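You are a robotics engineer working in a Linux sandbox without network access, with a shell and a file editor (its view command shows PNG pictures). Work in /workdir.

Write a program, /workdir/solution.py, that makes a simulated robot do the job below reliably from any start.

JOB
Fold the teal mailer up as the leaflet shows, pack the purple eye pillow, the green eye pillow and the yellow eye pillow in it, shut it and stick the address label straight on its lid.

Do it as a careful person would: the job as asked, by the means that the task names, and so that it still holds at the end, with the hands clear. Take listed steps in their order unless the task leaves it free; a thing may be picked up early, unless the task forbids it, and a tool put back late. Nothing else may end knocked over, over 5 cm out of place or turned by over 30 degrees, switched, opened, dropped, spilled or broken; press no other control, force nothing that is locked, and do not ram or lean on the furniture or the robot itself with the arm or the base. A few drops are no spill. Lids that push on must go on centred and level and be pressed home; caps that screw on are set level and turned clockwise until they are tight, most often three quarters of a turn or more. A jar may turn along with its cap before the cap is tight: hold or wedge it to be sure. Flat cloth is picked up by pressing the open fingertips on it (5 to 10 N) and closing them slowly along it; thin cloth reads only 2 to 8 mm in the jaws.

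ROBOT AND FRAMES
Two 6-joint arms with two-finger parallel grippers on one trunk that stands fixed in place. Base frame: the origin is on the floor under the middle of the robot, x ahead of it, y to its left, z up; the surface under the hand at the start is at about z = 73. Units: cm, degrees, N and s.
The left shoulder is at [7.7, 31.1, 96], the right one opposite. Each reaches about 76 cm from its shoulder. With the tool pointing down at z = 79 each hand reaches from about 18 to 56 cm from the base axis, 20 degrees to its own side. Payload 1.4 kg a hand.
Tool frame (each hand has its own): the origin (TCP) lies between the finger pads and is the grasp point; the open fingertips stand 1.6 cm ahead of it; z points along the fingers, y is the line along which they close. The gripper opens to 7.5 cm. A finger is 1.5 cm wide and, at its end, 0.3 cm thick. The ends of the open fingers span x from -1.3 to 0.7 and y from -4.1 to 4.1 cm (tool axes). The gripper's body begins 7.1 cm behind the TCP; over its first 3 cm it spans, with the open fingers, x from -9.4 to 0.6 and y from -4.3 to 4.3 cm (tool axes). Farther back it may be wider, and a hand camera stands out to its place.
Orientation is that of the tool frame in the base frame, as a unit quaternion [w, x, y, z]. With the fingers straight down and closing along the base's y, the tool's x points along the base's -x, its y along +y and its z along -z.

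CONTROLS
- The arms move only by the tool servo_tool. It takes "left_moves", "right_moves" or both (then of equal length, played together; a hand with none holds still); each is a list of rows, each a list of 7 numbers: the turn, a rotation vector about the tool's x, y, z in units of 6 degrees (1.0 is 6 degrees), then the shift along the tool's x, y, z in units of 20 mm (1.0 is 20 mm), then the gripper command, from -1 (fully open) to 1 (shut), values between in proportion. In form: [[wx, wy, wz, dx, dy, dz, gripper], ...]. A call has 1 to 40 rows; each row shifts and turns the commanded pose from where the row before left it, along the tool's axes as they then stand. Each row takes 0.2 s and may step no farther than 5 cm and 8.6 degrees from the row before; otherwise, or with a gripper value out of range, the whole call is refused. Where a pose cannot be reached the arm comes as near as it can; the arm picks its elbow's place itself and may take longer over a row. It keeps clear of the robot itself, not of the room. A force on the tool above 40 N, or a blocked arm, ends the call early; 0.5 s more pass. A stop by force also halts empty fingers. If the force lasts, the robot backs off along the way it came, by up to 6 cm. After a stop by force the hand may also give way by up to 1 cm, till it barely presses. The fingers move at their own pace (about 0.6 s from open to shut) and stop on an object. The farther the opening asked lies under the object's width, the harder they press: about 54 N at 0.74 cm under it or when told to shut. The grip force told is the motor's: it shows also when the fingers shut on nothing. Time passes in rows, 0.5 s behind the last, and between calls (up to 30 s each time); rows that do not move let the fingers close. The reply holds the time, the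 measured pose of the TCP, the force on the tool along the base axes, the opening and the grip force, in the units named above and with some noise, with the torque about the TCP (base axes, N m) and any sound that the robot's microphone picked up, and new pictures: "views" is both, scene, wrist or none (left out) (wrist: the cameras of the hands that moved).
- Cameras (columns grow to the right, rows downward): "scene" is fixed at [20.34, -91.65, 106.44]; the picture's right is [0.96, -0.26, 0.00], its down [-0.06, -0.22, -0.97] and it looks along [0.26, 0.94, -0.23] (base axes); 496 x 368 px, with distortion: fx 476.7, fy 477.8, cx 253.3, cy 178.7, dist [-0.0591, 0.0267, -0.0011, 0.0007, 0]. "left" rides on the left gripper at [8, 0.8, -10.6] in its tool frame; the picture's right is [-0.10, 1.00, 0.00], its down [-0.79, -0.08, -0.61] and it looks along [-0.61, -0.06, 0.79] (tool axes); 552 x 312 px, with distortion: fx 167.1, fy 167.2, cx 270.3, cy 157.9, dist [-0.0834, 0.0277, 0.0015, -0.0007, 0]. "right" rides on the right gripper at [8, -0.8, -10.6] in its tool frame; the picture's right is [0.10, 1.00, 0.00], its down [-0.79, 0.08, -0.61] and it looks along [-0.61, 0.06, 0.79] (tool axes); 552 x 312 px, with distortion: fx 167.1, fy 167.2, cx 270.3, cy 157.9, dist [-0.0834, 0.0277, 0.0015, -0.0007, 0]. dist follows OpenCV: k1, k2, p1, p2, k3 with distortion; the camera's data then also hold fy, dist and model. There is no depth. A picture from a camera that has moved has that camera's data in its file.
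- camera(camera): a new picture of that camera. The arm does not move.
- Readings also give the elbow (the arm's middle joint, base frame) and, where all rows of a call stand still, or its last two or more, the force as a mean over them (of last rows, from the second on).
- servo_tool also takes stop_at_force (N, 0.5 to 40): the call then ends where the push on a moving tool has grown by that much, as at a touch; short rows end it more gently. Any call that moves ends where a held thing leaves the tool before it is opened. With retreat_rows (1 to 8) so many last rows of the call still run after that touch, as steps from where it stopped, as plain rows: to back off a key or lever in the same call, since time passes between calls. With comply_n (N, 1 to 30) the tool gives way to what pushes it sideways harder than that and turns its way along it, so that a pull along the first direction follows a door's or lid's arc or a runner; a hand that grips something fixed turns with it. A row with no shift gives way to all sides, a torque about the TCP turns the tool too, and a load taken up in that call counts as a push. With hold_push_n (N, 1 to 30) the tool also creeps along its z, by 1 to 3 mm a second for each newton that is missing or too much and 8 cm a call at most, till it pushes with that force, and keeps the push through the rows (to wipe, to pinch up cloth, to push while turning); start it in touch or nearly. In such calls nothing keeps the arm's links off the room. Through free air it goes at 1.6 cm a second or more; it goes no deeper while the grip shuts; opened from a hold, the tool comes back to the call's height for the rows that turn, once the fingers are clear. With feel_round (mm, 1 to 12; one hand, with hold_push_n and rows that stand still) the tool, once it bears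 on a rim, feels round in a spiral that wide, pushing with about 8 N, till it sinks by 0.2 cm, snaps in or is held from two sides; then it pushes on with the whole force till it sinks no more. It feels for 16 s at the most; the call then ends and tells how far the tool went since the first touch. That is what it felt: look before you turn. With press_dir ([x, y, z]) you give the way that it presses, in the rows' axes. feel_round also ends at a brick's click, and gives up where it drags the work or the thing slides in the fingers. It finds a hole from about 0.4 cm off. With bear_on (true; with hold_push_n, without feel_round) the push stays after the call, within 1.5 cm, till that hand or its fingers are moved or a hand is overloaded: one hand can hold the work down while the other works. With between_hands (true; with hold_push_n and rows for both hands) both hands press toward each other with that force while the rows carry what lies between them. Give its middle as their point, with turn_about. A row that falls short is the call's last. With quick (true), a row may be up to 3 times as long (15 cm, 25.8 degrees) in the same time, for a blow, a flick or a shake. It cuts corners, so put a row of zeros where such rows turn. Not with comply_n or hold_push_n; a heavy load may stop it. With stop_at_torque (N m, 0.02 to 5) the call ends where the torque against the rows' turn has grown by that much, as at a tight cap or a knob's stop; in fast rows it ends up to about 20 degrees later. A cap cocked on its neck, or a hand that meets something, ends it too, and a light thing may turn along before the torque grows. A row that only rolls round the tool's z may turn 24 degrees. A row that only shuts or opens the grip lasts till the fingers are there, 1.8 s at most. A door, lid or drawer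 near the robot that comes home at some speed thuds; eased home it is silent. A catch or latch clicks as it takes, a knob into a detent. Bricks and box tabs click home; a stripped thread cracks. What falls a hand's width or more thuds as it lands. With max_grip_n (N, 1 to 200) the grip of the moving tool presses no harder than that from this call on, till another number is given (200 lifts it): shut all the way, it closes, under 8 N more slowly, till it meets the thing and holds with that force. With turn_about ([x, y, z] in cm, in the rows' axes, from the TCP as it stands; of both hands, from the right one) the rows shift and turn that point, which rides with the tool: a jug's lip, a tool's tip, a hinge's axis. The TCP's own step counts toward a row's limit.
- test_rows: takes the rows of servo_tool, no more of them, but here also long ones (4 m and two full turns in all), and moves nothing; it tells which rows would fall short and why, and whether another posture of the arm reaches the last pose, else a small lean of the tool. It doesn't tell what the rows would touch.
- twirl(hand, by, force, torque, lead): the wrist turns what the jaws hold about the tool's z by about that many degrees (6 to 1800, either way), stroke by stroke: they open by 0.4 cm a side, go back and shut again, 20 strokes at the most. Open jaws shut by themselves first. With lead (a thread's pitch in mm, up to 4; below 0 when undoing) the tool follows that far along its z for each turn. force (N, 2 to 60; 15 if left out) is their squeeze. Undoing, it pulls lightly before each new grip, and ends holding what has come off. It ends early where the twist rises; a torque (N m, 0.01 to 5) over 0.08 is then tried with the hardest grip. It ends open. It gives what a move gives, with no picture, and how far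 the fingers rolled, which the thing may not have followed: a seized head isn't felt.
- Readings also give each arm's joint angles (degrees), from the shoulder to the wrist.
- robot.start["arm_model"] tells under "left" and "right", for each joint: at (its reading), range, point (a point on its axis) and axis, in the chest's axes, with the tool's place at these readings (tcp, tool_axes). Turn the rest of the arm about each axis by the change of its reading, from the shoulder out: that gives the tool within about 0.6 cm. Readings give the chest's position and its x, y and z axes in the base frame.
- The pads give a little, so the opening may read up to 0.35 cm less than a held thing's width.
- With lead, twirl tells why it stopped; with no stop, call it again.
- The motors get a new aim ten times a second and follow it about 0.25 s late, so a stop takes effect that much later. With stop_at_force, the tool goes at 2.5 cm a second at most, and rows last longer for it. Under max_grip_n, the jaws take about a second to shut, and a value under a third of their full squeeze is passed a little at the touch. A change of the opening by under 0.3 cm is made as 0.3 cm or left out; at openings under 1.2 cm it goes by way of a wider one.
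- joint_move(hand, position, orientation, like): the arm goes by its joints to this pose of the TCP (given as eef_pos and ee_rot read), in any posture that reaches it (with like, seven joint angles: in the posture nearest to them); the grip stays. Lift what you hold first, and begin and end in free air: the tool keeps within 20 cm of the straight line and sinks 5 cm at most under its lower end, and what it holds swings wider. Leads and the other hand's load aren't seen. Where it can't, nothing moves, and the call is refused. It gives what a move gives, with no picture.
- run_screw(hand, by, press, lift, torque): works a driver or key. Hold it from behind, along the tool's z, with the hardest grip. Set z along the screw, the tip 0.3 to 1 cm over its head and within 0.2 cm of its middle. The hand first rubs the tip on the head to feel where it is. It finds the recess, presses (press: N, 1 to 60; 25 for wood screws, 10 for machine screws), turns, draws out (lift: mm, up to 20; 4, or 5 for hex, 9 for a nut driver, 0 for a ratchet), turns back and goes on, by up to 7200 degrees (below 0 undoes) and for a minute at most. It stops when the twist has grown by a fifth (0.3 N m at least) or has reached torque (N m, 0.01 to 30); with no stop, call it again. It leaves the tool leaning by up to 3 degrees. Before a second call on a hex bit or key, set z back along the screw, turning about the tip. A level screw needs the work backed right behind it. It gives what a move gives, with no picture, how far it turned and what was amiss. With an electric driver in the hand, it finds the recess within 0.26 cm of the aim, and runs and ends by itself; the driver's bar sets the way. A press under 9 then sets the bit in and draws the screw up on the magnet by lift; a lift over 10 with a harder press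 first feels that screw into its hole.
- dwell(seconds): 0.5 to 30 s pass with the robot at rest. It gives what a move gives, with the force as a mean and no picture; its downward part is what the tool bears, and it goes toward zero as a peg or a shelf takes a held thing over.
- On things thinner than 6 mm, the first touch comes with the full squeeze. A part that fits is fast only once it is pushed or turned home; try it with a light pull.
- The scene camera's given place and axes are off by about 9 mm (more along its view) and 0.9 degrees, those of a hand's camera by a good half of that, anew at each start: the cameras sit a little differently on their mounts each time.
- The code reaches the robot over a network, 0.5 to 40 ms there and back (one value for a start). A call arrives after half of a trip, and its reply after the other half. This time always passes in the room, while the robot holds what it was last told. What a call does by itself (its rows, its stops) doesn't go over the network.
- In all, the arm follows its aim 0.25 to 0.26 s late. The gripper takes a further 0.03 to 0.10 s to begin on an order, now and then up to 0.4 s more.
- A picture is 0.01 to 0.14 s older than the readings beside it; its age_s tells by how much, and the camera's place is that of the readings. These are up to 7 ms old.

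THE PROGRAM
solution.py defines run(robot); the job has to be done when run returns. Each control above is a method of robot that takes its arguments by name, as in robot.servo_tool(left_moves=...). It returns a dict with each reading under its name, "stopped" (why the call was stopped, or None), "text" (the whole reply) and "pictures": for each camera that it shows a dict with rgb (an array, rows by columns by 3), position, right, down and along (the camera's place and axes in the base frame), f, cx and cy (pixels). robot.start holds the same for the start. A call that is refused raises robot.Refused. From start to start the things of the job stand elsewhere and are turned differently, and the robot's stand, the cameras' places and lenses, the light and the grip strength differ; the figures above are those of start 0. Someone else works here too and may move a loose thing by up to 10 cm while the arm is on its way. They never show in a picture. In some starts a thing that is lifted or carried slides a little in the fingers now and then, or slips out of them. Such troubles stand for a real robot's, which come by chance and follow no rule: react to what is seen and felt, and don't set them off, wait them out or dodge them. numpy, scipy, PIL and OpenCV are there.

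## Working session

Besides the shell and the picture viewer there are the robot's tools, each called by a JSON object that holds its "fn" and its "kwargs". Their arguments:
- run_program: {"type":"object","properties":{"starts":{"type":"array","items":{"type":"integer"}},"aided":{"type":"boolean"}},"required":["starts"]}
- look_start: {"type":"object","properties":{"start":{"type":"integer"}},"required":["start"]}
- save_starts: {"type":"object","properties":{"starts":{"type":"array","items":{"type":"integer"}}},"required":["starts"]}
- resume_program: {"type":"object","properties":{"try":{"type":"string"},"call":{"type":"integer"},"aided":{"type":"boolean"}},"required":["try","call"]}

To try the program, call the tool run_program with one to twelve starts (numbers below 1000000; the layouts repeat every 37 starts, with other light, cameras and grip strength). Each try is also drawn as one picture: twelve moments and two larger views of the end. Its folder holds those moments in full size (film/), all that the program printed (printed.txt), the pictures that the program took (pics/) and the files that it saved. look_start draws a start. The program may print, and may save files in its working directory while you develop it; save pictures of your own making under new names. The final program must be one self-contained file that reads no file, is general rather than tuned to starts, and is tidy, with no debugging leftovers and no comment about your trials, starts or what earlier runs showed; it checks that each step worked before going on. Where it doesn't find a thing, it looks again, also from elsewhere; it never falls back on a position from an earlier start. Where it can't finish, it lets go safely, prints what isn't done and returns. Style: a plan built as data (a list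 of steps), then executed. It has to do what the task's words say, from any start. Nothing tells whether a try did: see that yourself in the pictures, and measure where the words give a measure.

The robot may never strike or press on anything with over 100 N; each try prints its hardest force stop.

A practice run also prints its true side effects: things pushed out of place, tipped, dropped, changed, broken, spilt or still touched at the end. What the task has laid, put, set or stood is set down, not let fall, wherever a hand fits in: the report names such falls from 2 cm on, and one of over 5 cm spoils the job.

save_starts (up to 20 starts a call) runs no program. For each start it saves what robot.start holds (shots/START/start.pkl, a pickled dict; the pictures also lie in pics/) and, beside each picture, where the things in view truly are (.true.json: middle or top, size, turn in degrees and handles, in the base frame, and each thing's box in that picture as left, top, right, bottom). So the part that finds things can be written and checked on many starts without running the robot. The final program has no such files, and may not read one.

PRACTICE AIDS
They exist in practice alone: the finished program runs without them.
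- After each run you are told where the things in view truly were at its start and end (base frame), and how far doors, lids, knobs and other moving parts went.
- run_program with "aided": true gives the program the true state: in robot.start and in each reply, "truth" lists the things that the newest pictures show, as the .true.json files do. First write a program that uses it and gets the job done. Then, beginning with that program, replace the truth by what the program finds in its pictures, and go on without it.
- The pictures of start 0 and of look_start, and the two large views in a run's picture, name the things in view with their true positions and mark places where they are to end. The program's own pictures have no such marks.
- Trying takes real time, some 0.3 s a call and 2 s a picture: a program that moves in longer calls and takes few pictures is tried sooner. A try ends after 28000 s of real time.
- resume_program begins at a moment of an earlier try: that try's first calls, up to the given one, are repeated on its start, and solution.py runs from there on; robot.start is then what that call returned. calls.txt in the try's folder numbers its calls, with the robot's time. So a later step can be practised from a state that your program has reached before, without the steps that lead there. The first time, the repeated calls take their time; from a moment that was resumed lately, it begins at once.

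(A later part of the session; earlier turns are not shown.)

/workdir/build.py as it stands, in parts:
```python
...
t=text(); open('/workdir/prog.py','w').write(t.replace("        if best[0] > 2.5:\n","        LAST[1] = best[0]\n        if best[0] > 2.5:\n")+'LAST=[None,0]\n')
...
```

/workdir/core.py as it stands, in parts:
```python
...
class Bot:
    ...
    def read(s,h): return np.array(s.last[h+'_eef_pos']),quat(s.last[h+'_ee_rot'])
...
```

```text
truly, at the start (base frame, cm): teal mailer middle [41.7, -7.7, 73.1], turned -90.0 degrees; eye pillow middle [42.7, 34.2, 73.9], turned -160.0 degrees; teal mailer inside top [42.1, -7.7, 73.3], turned -90.0 degrees; eye pillow middle [65.3, 34.1, 73.9], turned -139.0 degrees; eye pillow middle [59.8, 18.2, 73.9], turned 54.0 degrees; address label middle [59.2, -32.5, 80.5], turned -110.0 degrees; tear bar middle [38.5, -63.0, 75.4], turned -90.0 degrees; guide rod middle [43.4, -63.0, 75.0], turned -90.0 degrees; bar holder middle [40.7, -63.0, 74.0], turned -90.0 degrees; cheek plate middle [56.7, -59.6, 76.4], turned -90.0 degrees; teal mailer right inner wall middle [41.7, -29.0, 73.1], turned to 0.0 degrees (shut 90.0, open 0.0); cheek plate middle [56.7, -63.2, 76.4], turned -90.0 degrees; cheek plate middle [56.7, -66.8, 76.4], turned 90.0 degrees; foam insert middle [46.7, 48.5, 75.3], turned -89.0 degrees; teal mailer right wall top middle [41.7, -25.4, 73.1], turned to 0.0 degrees (shut 90.0, open 0.0); cheek holder middle [56.7, -65.0, 73.7], turned -90.0 degrees
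truly, at the end (base frame, cm): address label middle [43.7, -0.4, 79.6], turned -78.0 degrees; teal mailer left wall top middle [41.0, 11.8, 79.7], turned to 88.3 degrees (shut 90.0, open 0.0); foam insert middle [46.7, 48.5, 75.3], turned -89.0 degrees; teal mailer left outer wall middle [40.9, 12.1, 76.4], turned to 89.6 degrees (shut 90.0, open 0.0); teal mailer left inner wall middle [41.0, 11.4, 76.5], turned to 91.1 degrees (shut 90.0, open 0.0); teal mailer right wall top middle [45.3, -8.8, 79.7], turned to 86.2 degrees (shut 90.0, open 0.0); teal mailer right outer wall middle [45.3, -9.1, 76.4], turned to 89.6 degrees (shut 90.0, open 0.0); teal mailer right inner wall middle [45.2, -8.4, 76.5], turned to 93.1 degrees (shut 90.0, open 0.0); tear bar middle [38.5, -63.0, 75.4], turned -90.0 degrees; teal mailer lid middle [43.2, 1.5, 79.4], turned to 91.0 degrees (shut 90.0, open 0.0); label feeder middle [62.8, -33.8, 76.7], turned -110.0 degrees; bar holder middle [40.7, -63.0, 74.0], turned -90.0 degrees; guide rod middle [43.4, -63.0, 75.0], turned -90.0 degrees; teal mailer front wall middle [36.6, 0.1, 76.4], turned to 89.3 degrees (shut 90.0, open 0.0); teal mailer tuck flap middle [36.9, 0.2, 76.3], turned to 88.6 degrees (shut 90.0, open 0.0); teal mailer back wall middle [49.6, 2.9, 76.4], turned to 91.1 degrees (shut 90.0, open 0.0)
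truly, parts that move: teal mailer right inner wall turns from 90 (shut) to 0 (open) degrees: 0 at the start, 0 to 110.2 on the way, 93.1 at the end; teal mailer right wall top turns from 90 (shut) to 0 (open) degrees: 0 at the start, 0 to 99.3 on the way, 86.2 at the end; teal mailer left inner wall turns from 90 (shut) to 0 (open) degrees: 0 at the start, -0.3 to 109.3 on the way, 91.1 at the end; teal mailer left wall top turns from 90 (shut) to 0 (open) degrees: 0 at the start, -0.2 to 99.5 on the way, 88.3 at the end; teal mailer right front ear turns from 90 (shut) to 0 (open) degrees: -0 at the start, -0 to 165.4 on the way, 89.6 at the end; teal mailer right outer wall turns from 90 (shut) to 0 (open) degrees: 0 at the start, -0.1 to 90.4 on the way, 89.6 at the end; teal mailer right back ear turns from 90 (shut) to 0 (open) degrees: 0 at the start, -19.8 to 171.9 on the way, 89.6 at the end; teal mailer front wall turns from 90 (shut) to 0 (open) degrees: 0 at the start, -0.9 to 89.5 on the way, 89.3 at the end
The mailer is folded, packed, shut and labelled.

start 270: the program ran to its end; ended at 921 s after 568 calls; force stops 0; side effects: none; picture: runs/142_start270/film.png
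truly, at the start (base frame, cm): teal mailer middle [36.5, 5.3, 73.1], turned -59.0 degrees; eye pillow middle [27.5, 36.7, 73.9], turned -70.0 degrees; teal mailer inside top [36.9, 5.5, 73.3], turned -59.0 degrees; eye pillow middle [38.9, 34.5, 73.9], turned -6.0 degrees; eye pillow middle [53.2, 37.7, 73.9], turned -135.0 degrees; address label middle [45.9, -37.3, 80.5], turned -55.0 degrees; teal mailer front wall middle [28.0, 0.3, 73.1], turned to 0.0 degrees (shut 90.0, open 0.0); teal mailer left back ear middle [38.0, 21.9, 73.1], turned to 0.0 degrees (shut 90.0, open 0.0); teal mailer right front ear middle [35.0, -11.3, 73.1], turned to -0.0 degrees (shut 90.0, open 0.0); teal mailer left inner wall middle [25.6, 23.5, 73.1], turned to 0.0 degrees (shut 90.0, open 0.0); teal mailer left wall top middle [27.5, 20.5, 73.1], turned to 0.0 degrees (shut 90.0, open 0.0); teal mailer left lid wing middle [47.3, 25.9, 73.1], turned to 0.0 degrees (shut 90.0, open 0.0); teal mailer left outer wall middle [29.3, 17.4, 73.1], turned to 0.0 degrees (shut 90.0, open 0.0); teal mailer right outer wall middle [43.7, -6.8, 73.1], turned to 0.0 degrees (shut 90.0, open 0.0); teal mailer left front ear middle [21.2, 11.9, 73.1], turned to -0.0 degrees (shut 90.0, open 0.0); teal mailer right wall top middle [45.6, -9.9, 73.1], turned to 0.0 degrees (shut 90.0, open 0.0)
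truly, at the end (base frame, cm): address label middle [49.5, 1.2, 79.6], turned -75.0 degrees; label feeder middle [49.0, -35.1, 76.7], turned -55.0 degrees; foam insert middle [36.7, 53.5, 75.3], turned -89.0 degrees; teal mailer left wall top middle [46.0, 13.0, 79.7], turned to 85.7 degrees (shut 90.0, open 0.0); teal mailer left outer wall middle [45.9, 13.3, 76.4], turned to 89.6 degrees (shut 90.0, open 0.0); teal mailer left inner wall middle [46.1, 12.6, 76.5], turned to 93.7 degrees (shut 90.0, open 0.0); guide rod middle [33.4, -58.0, 75.0], turned -90.0 degrees; teal mailer left lid wing middle [46.3, 11.6, 77.0], turned to 103.0 degrees (shut 90.0, open 0.0); tear bar middle [28.5, -58.0, 75.4], turned -90.0 degrees; cheek plate middle [46.7, -54.6, 76.4], turned -90.0 degrees; bar holder middle [30.7, -58.0, 74.0], turned -90.0 degrees; cheek plate middle [46.7, -58.2, 76.4], turned -90.0 degrees; greeting card middle [54.3, 52.5, 76.6], turned -90.0 degrees; teal mailer right wall top middle [51.5, -7.3, 79.7], turned to 85.8 degrees (shut 90.0, open 0.0); card holder middle [54.2, 52.5, 73.9], turned -90.0 degrees; cheek holder middle [46.7, -60.0, 73.7], turned -90.0 degrees
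truly, parts that move: teal mailer front wall turns from 90 (shut) to 0 (open) degrees: 0 at the start, 0 to 89.8 on the way, 89.2 at the end; teal mailer left back ear turns from 90 (shut) to 0 (open) degrees: 0 at the start, -29.3 to 155.1 on the way, 89.6 at the end; teal mailer right front ear turns from 90 (shut) to 0 (open) degrees: -0 at the start, -0.2 to 168.1 on the way, 89.6 at the end; teal mailer left inner wall turns from 90 (shut) to 0 (open) degrees: 0 at the start, -0.1 to 111.8 on the way, 93.7 at the end; teal mailer left wall top turns from 90 (shut) to 0 (open) degrees: 0 at the start, 0 to 99.3 on the way, 85.7 at the end; teal mailer left lid wing turns from 90 (shut) to 0 (open) degrees: 0 at the start, -22.4 to 172 on the way, 103 at the end; teal mailer left outer wall turns from 90 (shut) to 0 (open) degrees: 0 at the start, 0 to 90.4 on the way, 89.6 at the end; teal mailer right outer wall turns from 90 (shut) to 0 (open) degrees: 0 at the start, -0.1 to 90.4 on the way, 89.6 at the end
The mailer is folded, packed, shut and labelled.

start 292: the program ran to its end; ended at 814 s after 509 calls; force stops 1, the hardest at 40 N; side effects: none; picture: runs/142_start292/film.png
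truly, at the start (base frame, cm): teal mailer middle [36.3, 3.9, 73.1], turned -73.0 degrees; eye pillow middle [31.7, 41.1, 73.9], turned 156.0 degrees; teal mailer inside top [36.7, 4.0, 73.3], turned -73.0 degrees; eye pillow middle [44.2, 46.1, 73.9], turned 35.0 degrees; eye pillow middle [64.2, 37.3, 73.9], turned -163.0 degrees; address label middle [56.3, -27.4, 80.5], turned -70.0 degrees; tear bar middle [33.5, -53.0, 75.4], turned -90.0 degrees; guide rod middle [38.4, -53.0, 75.0], turned -90.0 degrees; bar holder middle [35.7, -53.0, 74.0], turned -90.0 degrees; teal mailer left inner wall middle [30.0, 24.1, 73.1], turned to 0.0 degrees (shut 90.0, open 0.0); teal mailer left wall top middle [31.0, 20.7, 73.1], turned to 0.0 degrees (shut 90.0, open 0.0); cheek plate middle [51.7, -49.6, 76.4], turned -90.0 degrees; teal mailer left outer wall middle [32.1, 17.3, 73.1], turned to 0.0 degrees (shut 90.0, open 0.0); cheek plate middle [51.7, -53.2, 76.4], turned -90.0 degrees; teal mailer left front ear middle [23.0, 13.8, 73.1], turned to -0.0 degrees (shut 90.0, open 0.0); teal mailer left back ear middle [41.6, 19.6, 73.1], turned to 0.0 degrees (shut 90.0, open 0.0)
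truly, at the end (base frame, cm): address label middle [44.8, 0.2, 79.6], turned -80.0 degrees; tear bar middle [33.5, -53.0, 75.4], turned -90.0 degrees; teal mailer left wall top middle [42.1, 12.2, 79.7], turned to 86.7 degrees (shut 90.0, open 0.0); guide rod middle [38.4, -53.0, 75.0], turned -90.0 degrees; bar holder middle [35.7, -53.0, 74.0], turned -90.0 degrees; teal mailer left outer wall middle [42.1, 12.6, 76.4], turned to 89.6 degrees (shut 90.0, open 0.0); teal mailer left inner wall middle [42.2, 11.9, 76.5], turned to 92.6 degrees (shut 90.0, open 0.0); cheek plate middle [51.7, -49.6, 76.4], turned -90.0 degrees; teal mailer right wall top middle [46.2, -8.4, 79.7], turned to 86.3 degrees (shut 90.0, open 0.0); foam insert middle [41.7, 58.5, 75.3], turned -89.0 degrees; teal mailer right outer wall middle [46.2, -8.7, 76.4], turned to 89.6 degrees (shut 90.0, open 0.0); cheek plate middle [51.7, -53.2, 76.4], turned -90.0 degrees; teal mailer right inner wall middle [46.1, -8.0, 76.5], turned to 93.1 degrees (shut 90.0, open 0.0); label feeder middle [59.8, -26.0, 76.7], turned -70.0 degrees; cheek plate middle [51.7, -56.8, 76.4], turned 90.0 degrees; cheek holder middle [51.7, -55.0, 73.7], turned -90.0 degrees
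truly, parts that move: teal mailer left inner wall turns from 90 (shut) to 0 (open) degrees: 0 at the start, -0.1 to 111.9 on the way, 92.6 at the end; teal mailer left wall top turns from 90 (shut) to 0 (open) degrees: 0 at the start, 0 to 99.4 on the way, 86.7 at the end; teal mailer left outer wall turns from 90 (shut) to 0 (open) degrees: 0 at the start, -0.4 to 90.4 on the way, 89.6 at the end; teal mailer left front ear turns from 90 (shut) to 0 (open) degrees: -0 at the start, -0 to 166.6 on the way, 89.6 at the end; teal mailer left back ear turns from 90 (shut) to 0 (open) degrees: 0 at the start, -32.8 to 172 on the way, 89.6 at the end; teal mailer left lid wing turns from 90 (shut) to 0 (open) degrees: 0 at the start, -27 to 172 on the way, 103.1 at the end; teal mailer right inner wall turns from 90 (shut) to 0 (open) degrees: 0 at the start, 0 to 110.8 on the way, 93.1 at the end; teal mailer right front ear turns from 90 (shut) to 0 (open) degrees: -0 at the start, -0.5 to 164.9 on the way, 89.6 at the end
The mailer is folded, packed, shut and labelled.
```

```bash
cd /workdir; cp solution.py old/solution_142.py; cp -r src old/src_142; python3 - <<'E'
import cv2,numpy as np,glob
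T=[]
for s in (249,250,251,252,253,254,256,257,258,302,270,292):
    fs=sorted(glob.glob(f'runs/142_start{s}/pics/*_left.png'),key=lambda f:int(f.split('/')[-1].split('_')[0]))
    im=cv2.imread(fs[-1])[0:210,110:440]; im=cv2.resize(im,(363,231)); cv2.putText(im,str(s),(5,20),0,.7,(0,255,255),2); T.append(im)
cv2.imwrite('v/a.png',np.vstack([np.hstack(T[i:i+4]) for i in range(0,12,4)]))
T=[]
for s in (249,250,251,252,253,254,256,257,258,302,270,292):
    fs=sorted(glob.glob(f'runs/142_start{s}/pics/*_left.png'),key=lambda f:int(f.split('/')[-1].split('_')[0]))
    best=None
    # the last left picture with a large yellow pillow near the middle
    for f in fs[::-1]:
        im=cv2.imread(f).astype(float)+10; a=np.log(im[...,2]/im[...,1]); b=np.log(im[...,1]/im[...,0])
        y=((b-1.2*a>.3)&(a>0)&(a<.35))[20:200,180:380].sum(); t=(a<-.5)[20:200,180:380].sum()
        if y>900 and t>4000: best=f; break
    im=cv2.imread(best)[0:250,80:473]; im=cv2.resize(im,(363,231)); cv2.putText(im,f'{s} {best.split("/")[-1][:3]}',(5,20),0,.7,(0,255,255),2); T.append(im)
cv2.imwrite('v/b.png',np.vstack([np.hstack(T[i:i+4]) for i in range(0,12,4)]))
for s,l,r,y in [(249,(43.7,13.0),(47.7,-8.3),-82),(250,(41,12.3),(44.7,-9.1),-80),(251,(43.6,11.2),(49,-9.8),-75),(252,(44.5,13.2),(50.1,-7.8),-76),(253,(42,12.3),(46.5,-9),-81),(254,(44.2,12.8),(48.9,-8.4),-80),(256,(44,10.9),(49.6,-10.1),-76),(257,(44.1,12.9),(48.6,-8.3),-80),(258,(43.8,11.2),(48.1,-10.1),-78),(302,(40.9,12.1),(45.3,-9.1),-78),(270,(46,13),(51.5,-7.3),-75),(292,(42.1,12.6),(46.2,-8.7),-80)]:
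    print(s,round(y+90-np.degrees(np.arctan2(r[0]-l[0],l[1]-r[1])),1),end='; ')
E
```

```text
249 -2.6; 250 0.2; 251 0.6; 252 -0.9; 253 -2.9; 254 -2.5; 256 -0.9; 257 -2.0; 258 0.6; 302 0.3; 270 -0.2; 292 -0.9; 
```

View /workdir/v/a.png

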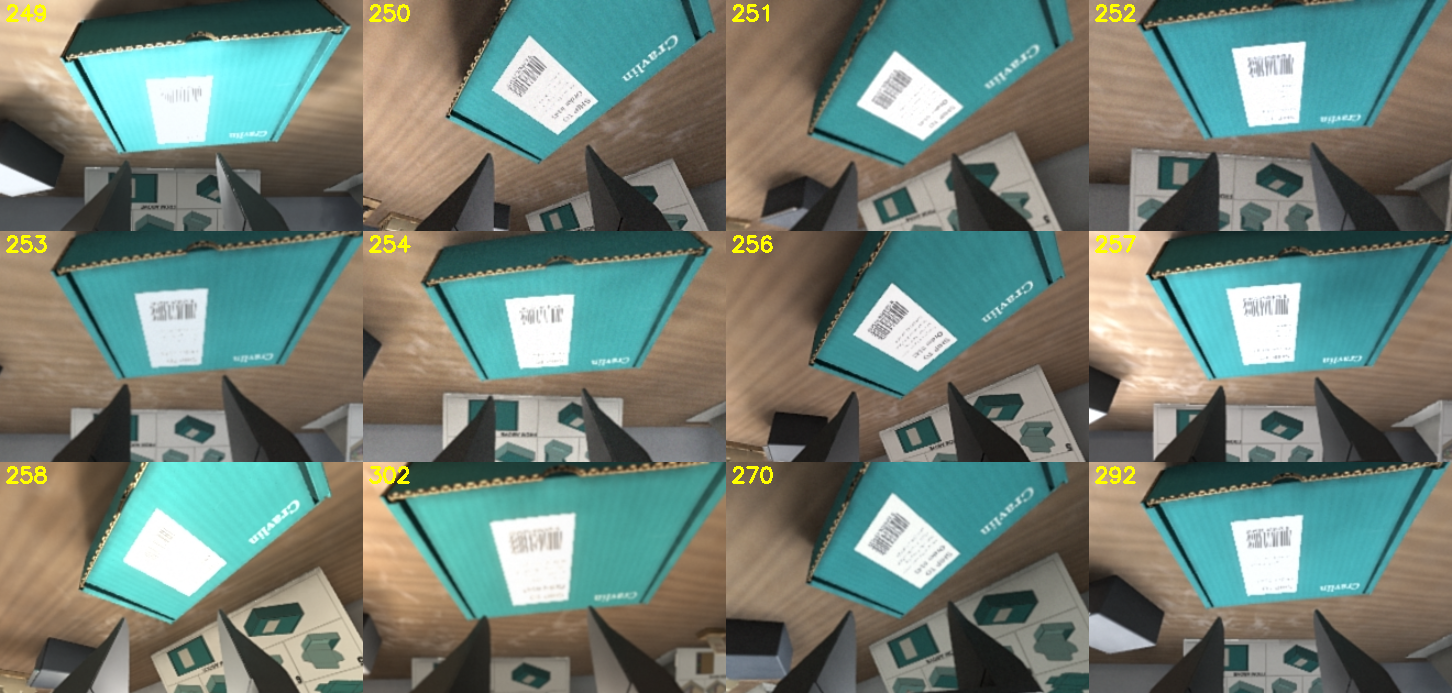

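View /workdir/v/b.png

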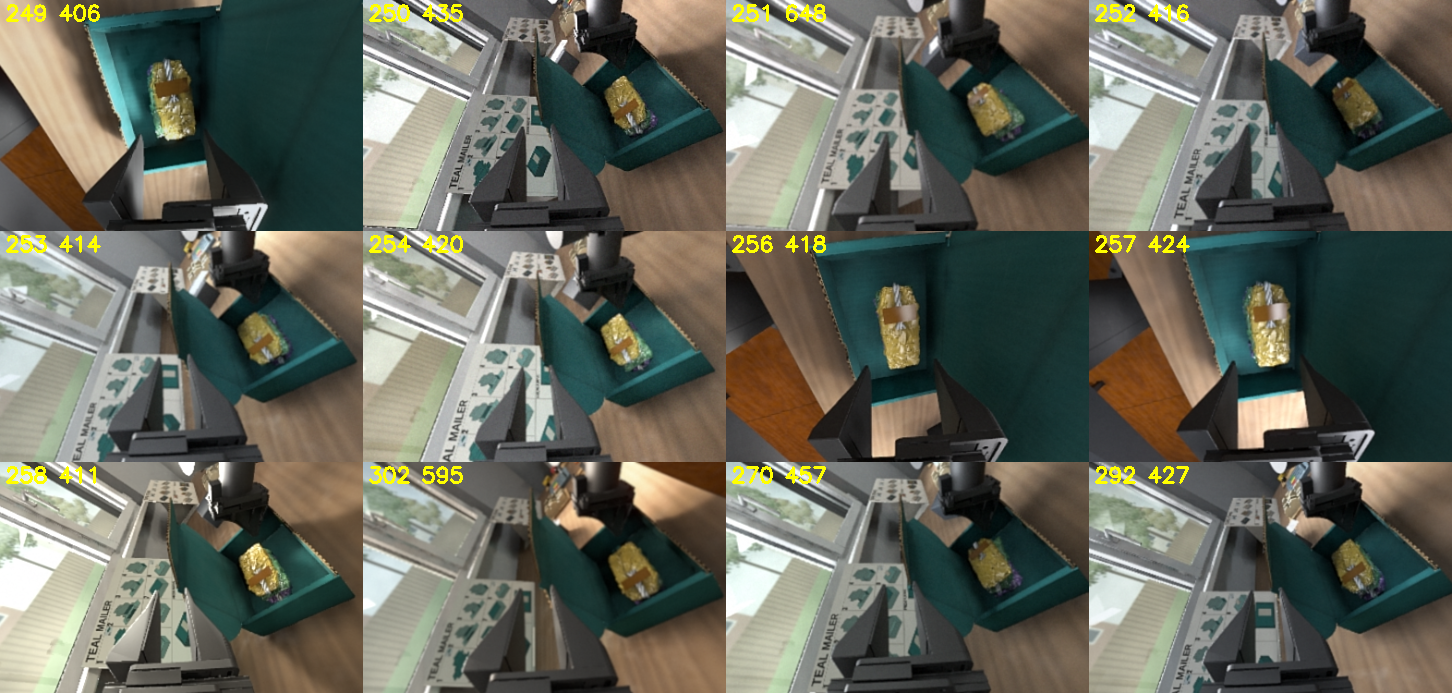

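```bash
cd /workdir; for s in 251 302 270; do echo "== $s"; awk '$4=="dwell"{printf "d%s@%d ", $1,$2} $4=="joint_move"{printf "j%s ", $1}' runs/142_start$s/calls.txt; echo; done; python3 - <<'E'
import cv2,numpy as np,glob
T=[]
for s in (251,302):
    fs=sorted(glob.glob(f'runs/142_start{s}/pics/*_scene.png'),key=lambda f:int(f.split('/')[-1].split('_')[0]))
    fs=[f for f in fs if 200<int(f.split('/')[-1].split('_')[0])<600]
    for f in fs[::max(1,len(fs)//18)][:18]:
        im=cv2.imread(f)[90:310,80:400]; im=cv2.resize(im,(240,165),interpolation=cv2.INTER_AREA); cv2.putText(im,f'{s} {f.split("/")[-1][:3]}',(3,14),0,.5,(0,255,255),1); T.append(im)
cv2.imwrite('v/a.png',np.vstack([np.hstack(T[i:i+6]) for i in range(0,36,6)]))
im=cv2.imread('runs/140_start265/pics/128_scene.png')[90:260,330:496]
cv2.imwrite('v/b.png',cv2.resize(im,None,fx=3.5,fy=3.5,interpolation=cv2.INTER_CUBIC))
E
```

```text
== 251
d116@193 d172@291 d188@316 j346 j347 j368 j369 j420 j421 j671 j672 
== 302
d118@186 d174@283 d190@309 d406@627 j407 j408 d510@771 j511 j512 d638@978 j639 j640 
== 270
d92@163 d149@262 d165@288 j354 j355 
```

View /workdir/v/a.png

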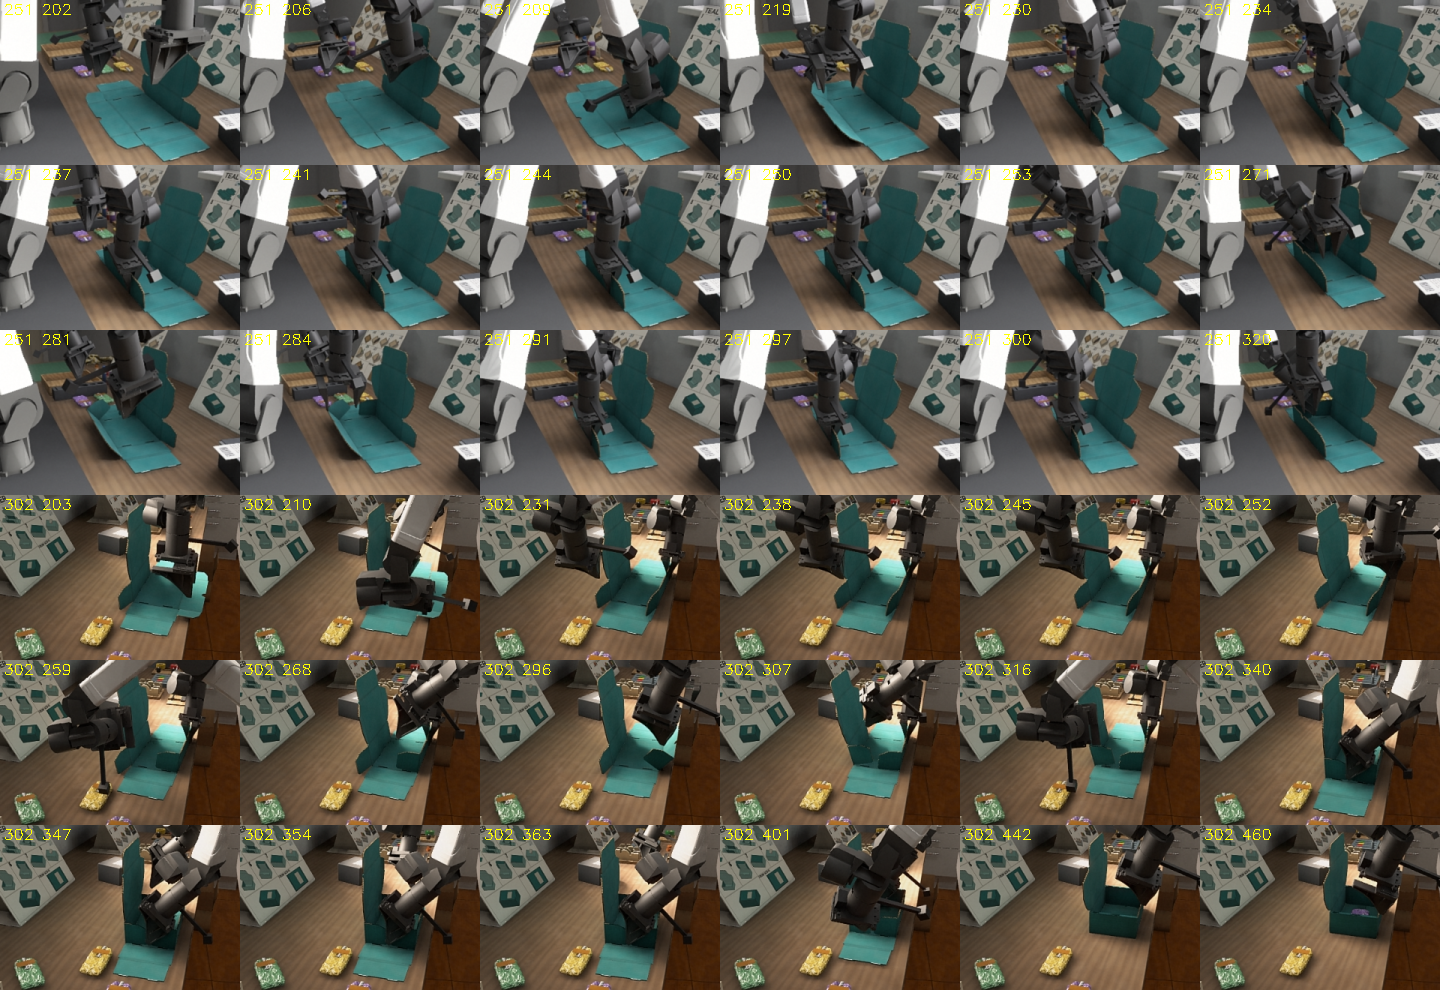

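View /workdir/v/b.png

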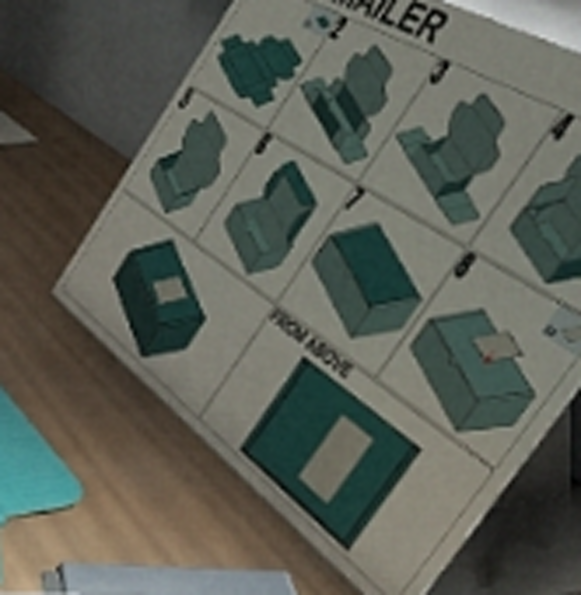

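```bash
cd /workdir; sed -n 1,30p solution.py; echo ...; grep -nE "LAST|open\(|pickle|truth|debug|TODO|trial|print\(|import " solution.py; grep -n "#" solution.py | grep -v -- "-----" | cut -c1-150; awk 'length>120' solution.py | wc -l; python3 - <<'E'
import ast,re
s=open('/workdir/solution.py').read(); t=ast.parse(s)
names=[n.name for n in ast.walk(t) if isinstance(n,(ast.FunctionDef,ast.ClassDef))]+[x.id for n in t.body if isinstance(n,ast.Assign) for g in n.targets for x in ast.walk(g) if isinstance(x,ast.Name)]
print('unused:',[n for n in set(names) if len(re.findall(r'\b'+n+r'\b',s))<2])
E
cat build.py
```

```text
"""Fold the teal mailer, pack the three eye pillows in it, shut it and label it.

The flat mailer first serves as a calibration pattern for the arms and cameras. From then on a hinged model of the
card is fitted to the pictures after each step. Lengths are in cm, angles in degrees and forces in N.
"""
import collections
import contextlib
import copy
import itertools
import re

import cv2
import numpy as np
from scipy.optimize import minimize
from scipy.spatial import cKDTree
from scipy.spatial.transform import Rotation

TABLE = 73.0
LEFT, RIGHT = HANDS = 'left', 'right'
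SIDE = {LEFT: 1, RIGHT: -1}
OTHER = {LEFT: RIGHT, RIGHT: LEFT}
EX, EY, EZ = np.eye(3)
ZERO = np.zeros(3)
DOWN = np.diag([-1., 1, -1])


class Trouble(Exception):
    """A step did not work."""


...
6:import collections
7:import contextlib
8:import copy
9:import itertools
10:import re
12:import cv2
13:import numpy as np
14:from scipy.optimize import minimize
15:from scipy.spatial import cKDTree
16:from scipy.spatial.transform import Rotation
2507:            print(f'Could not {stage.name}: {trouble}. Not done: ' + ', '.join(rest.name for rest in PLAN[i:]) + '.')
2509:    print('The mailer is folded, packed, shut and labelled.')
133:MOST_GIVE = 7.2  # with a finger on the table and the wrist bent by more degrees than this, the arm counts as blocked
134:SURE_ELBOW = 38  # with the elbow straighter than this, the hand is far from where it is read
137:# Spread of the errors of joint zeros, tool shift and turn, shoulder shift and turn, and joint scales.
386:            # Card that slides through the fingers on purpose ends the call too: play the remaining rows.
829:RAIL = vec(*itertools.product([0], (-3, -1.5, 0, 1.5, 3), [-6.4]))  # the fingers' rail, in the way of the hand's camera
944:FOAM_TO_EDGE = 15  # from the middle of the foam insert to the near edge of the table
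1324:# The waypoints that decide where the card should lie for each part of the work.
1565:# Joint angles, alike for both arms, from which the hand cameras see the table in many different ways.
1572:# For each part of the work: its waypoints, the creases that are bent by then, and the x that suit it, best first.
2444:# A stage has its steps and, afterwards, the steps that take the hands off. When a step fails, the hands let go, the
2445:# card is looked at and the stage starts anew, unless the test in `done` tells that its work is done by then.
0
unused: ['run']
import glob,sys
def text(): return ''.join(open(f).read() for f in sorted(glob.glob('/workdir/src/[0-9]*.py'))).rstrip()+'\n'
t=text(); open('/workdir/prog.py','w').write(t.replace("        if best[0] > 2.5:\n","        LAST[1] = best[0]\n        if best[0] > 2.5:\n")+'LAST=[None,0]\n')
if 'final' in sys.argv: open('/workdir/solution.py','w').write(t)
```

{"fn": "run_program", "kwargs": {"starts": [239,240,241,267,279,271,285,282,280,259,237,244]}}

```text
start 239: the program ran to its end; ended at 390 s after 236 calls; force stops 0; side effects: none; picture: runs/143_start239/film.png
truly, at the start (base frame, cm): teal mailer middle [29.9, -15.7, 73.1], turned -89.0 degrees; eye pillow middle [23.2, 19.6, 73.9], turned 179.0 degrees; teal mailer inside top [30.3, -15.7, 73.3], turned -89.0 degrees; eye pillow middle [34.4, 22.9, 73.9], turned -10.0 degrees; eye pillow middle [46.2, 10.9, 73.9], turned -34.0 degrees; address label middle [42.8, -38.1, 80.5], turned -121.0 degrees; teal mailer left inner wall middle [29.7, 5.5, 73.1], turned to 0.0 degrees (shut 90.0, open 0.0); teal mailer left wall top middle [29.7, 2.0, 73.1], turned to 0.0 degrees (shut 90.0, open 0.0); teal mailer left outer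 wall middle [29.8, -1.6, 73.1], turned to 0.0 degrees (shut 90.0, open 0.0); teal mailer left front ear middle [20.0, -2.3, 73.1], turned to -0.0 degrees (shut 90.0, open 0.0); teal mailer front wall middle [20.0, -15.8, 73.1], turned to 0.0 degrees (shut 90.0, open 0.0); teal mailer back wall middle [39.8, -15.6, 73.1], turned to -0.0 degrees (shut 90.0, open 0.0); teal mailer right outer wall middle [30.1, -29.8, 73.1], turned to 0.0 degrees (shut 90.0, open 0.0); teal mailer left back ear middle [39.5, -2.1, 73.1], turned to 0.0 degrees (shut 90.0, open 0.0); teal mailer right front ear middle [20.3, -29.3, 73.1], turned to -0.0 degrees (shut 90.0, open 0.0); teal mailer right back ear middle [39.8, -29.1, 73.1], turned to 0.0 degrees (shut 90.0, open 0.0)
truly, at the end (base frame, cm): teal mailer middle [22.8, 2.9, 73.1], turned -98.0 degrees; eye pillow middle [52.4, 30.6, 73.9], turned 168.0 degrees; teal mailer inside top [23.2, 2.8, 73.3], turned -98.0 degrees; eye pillow middle [35.6, 32.9, 73.9], turned 179.0 degrees; eye pillow middle [44.3, 30.5, 73.9], turned 179.0 degrees; address label middle [42.8, -38.1, 80.5], turned -121.0 degrees; foam insert middle [31.7, 43.5, 75.3], turned -89.0 degrees; teal mailer left lid wing middle [33.0, 13.6, 86.1], turned to 3.8 degrees (shut 90.0, open 0.0); teal mailer left inner wall middle [25.9, 23.9, 73.2], turned to 0.1 degrees (shut 90.0, open 0.0); label feeder middle [46.1, -40.1, 76.7], turned -121.0 degrees; teal mailer right lid wing middle [30.2, -10.4, 86.0], turned to -12.1 degrees (shut 90.0, open 0.0); teal mailer left wall top middle [25.4, 20.4, 73.2], turned to 0.1 degrees (shut 90.0, open 0.0); teal mailer left back ear middle [32.3, 15.1, 76.2], turned to -11.9 degrees (shut 90.0, open 0.0); teal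 mailer left outer wall middle [24.9, 16.8, 73.2], turned to 0.4 degrees (shut 90.0, open 0.0); card holder middle [49.2, 42.5, 73.9], turned -90.0 degrees; teal mailer right inner wall middle [19.8, -18.1, 73.2], turned to 0.2 degrees (shut 90.0, open 0.0)
truly, parts that move: teal mailer left inner wall turns from 90 (shut) to 0 (open) degrees: 0 at the start, -0.1 to 0.1 on the way, 0.1 at the end; teal mailer left wall top turns from 90 (shut) to 0 (open) degrees: 0 at the start, -0.2 to 1 on the way, 0.1 at the end; teal mailer left outer wall turns from 90 (shut) to 0 (open) degrees: 0 at the start, 0 to 0.7 on the way, 0.4 at the end; teal mailer left front ear turns from 90 (shut) to 0 (open) degrees: -0 at the start, -0 to 0.9 on the way, 0.8 at the end; teal mailer front wall turns from 90 (shut) to 0 (open) degrees: 0 at the start, 0 to 0.3 on the way, 0.3 at the end; teal mailer back wall turns from 90 (shut) to 0 (open) degrees: -0 at the start, -0.1 to 149 on the way, 83.5 at the end; teal mailer right outer wall turns from 90 (shut) to 0 (open) degrees: 0 at the start, -0.1 to 2.4 on the way, 0 at the end; teal mailer left back ear turns from 90 (shut) to 0 (open) degrees: 0 at the start, -28.3 to 0.2 on the way, -11.9 at the end
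Could not slide the mailer back: the left hand does not hold the lid. Not done: slide the mailer back, fold the front and the right side, fold the left side, pack the purple eye pillow, pack the green eye pillow, pack the yellow eye pillow, fold the flaps of the lid, tuck the lid in, press the lid home, stick the label on, take the hands away.

start 240: the program ran to its end; ended at 887 s after 581 calls; force stops 0; side effects: none; picture: runs/143_start240/film.png
truly, at the start (base frame, cm): teal mailer middle [41.2, -0.6, 73.1], turned -89.0 degrees; eye pillow middle [31.9, 32.8, 73.9], turned -10.0 degrees; teal mailer inside top [41.6, -0.6, 73.3], turned -89.0 degrees; eye pillow middle [43.5, 34.4, 73.9], turned -6.0 degrees; eye pillow middle [63.4, 29.9, 73.9], turned -79.0 degrees; address label middle [48.9, -34.4, 80.5], turned -89.0 degrees; teal mailer right front ear middle [31.6, -14.2, 73.1], turned to -0.0 degrees (shut 90.0, open 0.0); teal mailer front wall middle [31.3, -0.7, 73.1], turned to 0.0 degrees (shut 90.0, open 0.0); teal mailer right outer wall middle [41.3, -14.7, 73.1], turned to 0.0 degrees (shut 90.0, open 0.0); foam insert middle [41.7, 53.5, 75.3], turned -89.0 degrees; teal mailer right wall top middle [41.4, -18.2, 73.1], turned to 0.0 degrees (shut 90.0, open 0.0); teal mailer right inner wall middle [41.4, -21.8, 73.1], turned to 0.0 degrees (shut 90.0, open 0.0); gift tray middle [41.7, 72.0, 75.1], turned -90.0 degrees; teal mailer right back ear middle [51.1, -13.9, 73.1], turned to 0.0 degrees (shut 90.0, open 0.0); teal mailer back wall middle [51.1, -0.5, 73.1], turned to -0.0 degrees (shut 90.0, open 0.0); teal mailer left front ear middle [31.2, 12.8, 73.1], turned to -0.0 degrees (shut 90.0,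 open 0.0)
truly, at the end (base frame, cm): teal mailer middle [55.3, 7.8, 73.1], turned -57.0 degrees; eye pillow middle [52.6, 6.9, 74.2], turned 33.0 degrees; eye pillow middle [55.9, 8.2, 75.3], turned 33.0 degrees; eye pillow middle [58.6, 9.9, 75.3], turned -147.0 degrees; address label middle [48.9, -34.4, 80.5], turned -89.0 degrees; label feeder middle [52.7, -34.3, 76.7], turned -89.0 degrees; teal mailer left wall top middle [49.5, 16.6, 79.7], turned to 86.7 degrees (shut 90.0, open 0.0); teal mailer left lid wing middle [50.3, 15.4, 82.4], turned to 102.7 degrees (shut 90.0, open 0.0); foam insert middle [41.7, 53.5, 75.3], turned -89.0 degrees; teal mailer left outer wall middle [49.3, 16.8, 76.4], turned to 89.6 degrees (shut 90.0, open 0.0); teal mailer left inner wall middle [49.7, 16.2, 76.5], turned to 92.6 degrees (shut 90.0, open 0.0); tear bar middle [33.5, -58.0, 75.4], turned -90.0 degrees; guide rod middle [38.4, -58.0, 75.0], turned -90.0 degrees; bar holder middle [35.7, -58.0, 74.0], turned -90.0 degrees; cheek plate middle [51.7, -54.6, 76.4], turned -90.0 degrees; teal mailer tuck flap middle [50.6, 4.7, 87.2], turned to 68.2 degrees (shut 90.0, open 0.0)
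truly, parts that move: teal mailer right front ear turns from 90 (shut) to 0 (open) degrees: -0 at the start, -0.1 to 166.3 on the way, 89.6 at the end; teal mailer front wall turns from 90 (shut) to 0 (open) degrees: 0 at the start, 0 to 91.2 on the way, 90.9 at the end; teal mailer right outer wall turns from 90 (shut) to 0 (open) degrees: 0 at the start, -0.1 to 90.4 on the way, 89.6 at the end; teal mailer right wall top turns from 90 (shut) to 0 (open) degrees: 0 at the start, 0 to 99.4 on the way, 83.8 at the end; teal mailer right inner wall turns from 90 (shut) to 0 (open) degrees: 0 at the start, 0 to 111 on the way, 95.5 at the end; teal mailer right back ear turns from 90 (shut) to 0 (open) degrees: 0 at the start, -14.3 to 163.9 on the way, 89.6 at the end; teal mailer back wall turns from 90 (shut) to 0 (open) degrees: -0 at the start, -0.1 to 149.9 on the way, 91.2 at the end; teal mailer left front ear turns from 90 (shut) to 0 (open) degrees: -0 at the start, -0 to 165.9 on the way, 89.6 at the end
Could not tuck the lid in: the tuck panel stands at 100 degrees. Not done: tuck the lid in, press the lid home, stick the label on, take the hands away.

start 241: the program ran to its end; ended at 811 s after 499 calls; force stops 0; side effects: none; picture: runs/143_start241/film.png
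truly, at the start (base frame, cm): teal mailer middle [41.3, -10.7, 73.1], turned -90.0 degrees; eye pillow middle [36.8, 22.6, 73.9], turned -128.0 degrees; teal mailer inside top [41.7, -10.7, 73.3], turned -90.0 degrees; eye pillow middle [46.8, 36.9, 73.9], turned -12.0 degrees; eye pillow middle [52.5, 21.2, 73.9], turned -107.0 degrees; address label middle [60.7, -35.5, 80.5], turned -65.0 degrees; teal mailer front wall middle [31.4, -10.8, 73.1], turned to 0.0 degrees (shut 90.0, open 0.0); teal mailer left inner wall middle [41.2, 10.5, 73.1], turned to 0.0 degrees (shut 90.0, open 0.0); teal mailer right front ear middle [31.6, -24.2, 73.1], turned to -0.0 degrees (shut 90.0, open 0.0); teal mailer left wall top middle [41.2, 7.0, 73.1], turned to 0.0 degrees (shut 90.0, open 0.0); teal mailer left front ear middle [31.5, 2.7, 73.1], turned to -0.0 degrees (shut 90.0, open 0.0); teal mailer left outer wall middle [41.3, 3.4, 73.1], turned to 0.0 degrees (shut 90.0, open 0.0); teal mailer right outer wall middle [41.3, -24.8, 73.1], turned to 0.0 degrees (shut 90.0, open 0.0); teal mailer right wall top middle [41.3, -28.4, 73.1], turned to 0.0 degrees (shut 90.0, open 0.0); teal mailer back wall middle [51.2, -10.7, 73.1], turned to -0.0 degrees (shut 90.0, open 0.0); teal mailer left back ear middle [51.0, 2.8, 73.1], turned to 0.0 degrees (shut 90.0, open 0.0)
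truly, at the end (base frame, cm): address label middle [43.3, -1.5, 79.6], turned -81.0 degrees; foam insert middle [41.7, 48.5, 75.3], turned -89.0 degrees; teal mailer left wall top middle [41.1, 10.6, 79.7], turned to 86.8 degrees (shut 90.0, open 0.0); teal mailer left outer wall middle [41.1, 11.0, 76.4], turned to 89.6 degrees (shut 90.0, open 0.0); teal mailer right wall top middle [44.1, -10.2, 79.7], turned to 87.6 degrees (shut 90.0, open 0.0); teal mailer left inner wall middle [41.2, 10.3, 76.5], turned to 92.6 degrees (shut 90.0, open 0.0); teal mailer left lid wing middle [41.3, 9.3, 77.0], turned to 103.0 degrees (shut 90.0, open 0.0); teal mailer right outer wall middle [44.1, -10.5, 76.4], turned to 89.6 degrees (shut 90.0, open 0.0); teal mailer right inner wall middle [44.0, -9.8, 76.5], turned to 91.7 degrees (shut 90.0, open 0.0); tear bar middle [33.5, -63.0, 75.4], turned -90.0 degrees; greeting card middle [59.3, 47.5, 76.6], turned -90.0 degrees; guide rod middle [38.4, -63.0, 75.0], turned -90.0 degrees; bar holder middle [35.7, -63.0, 74.0], turned -90.0 degrees; card holder middle [59.2, 47.5, 73.9], turned -90.0 degrees; label feeder middle [64.2, -33.9, 76.7], turned -65.0 degrees; teal mailer front wall middle [36.0, -0.7, 76.4], turned to 89.5 degrees (shut 90.0, open 0.0)
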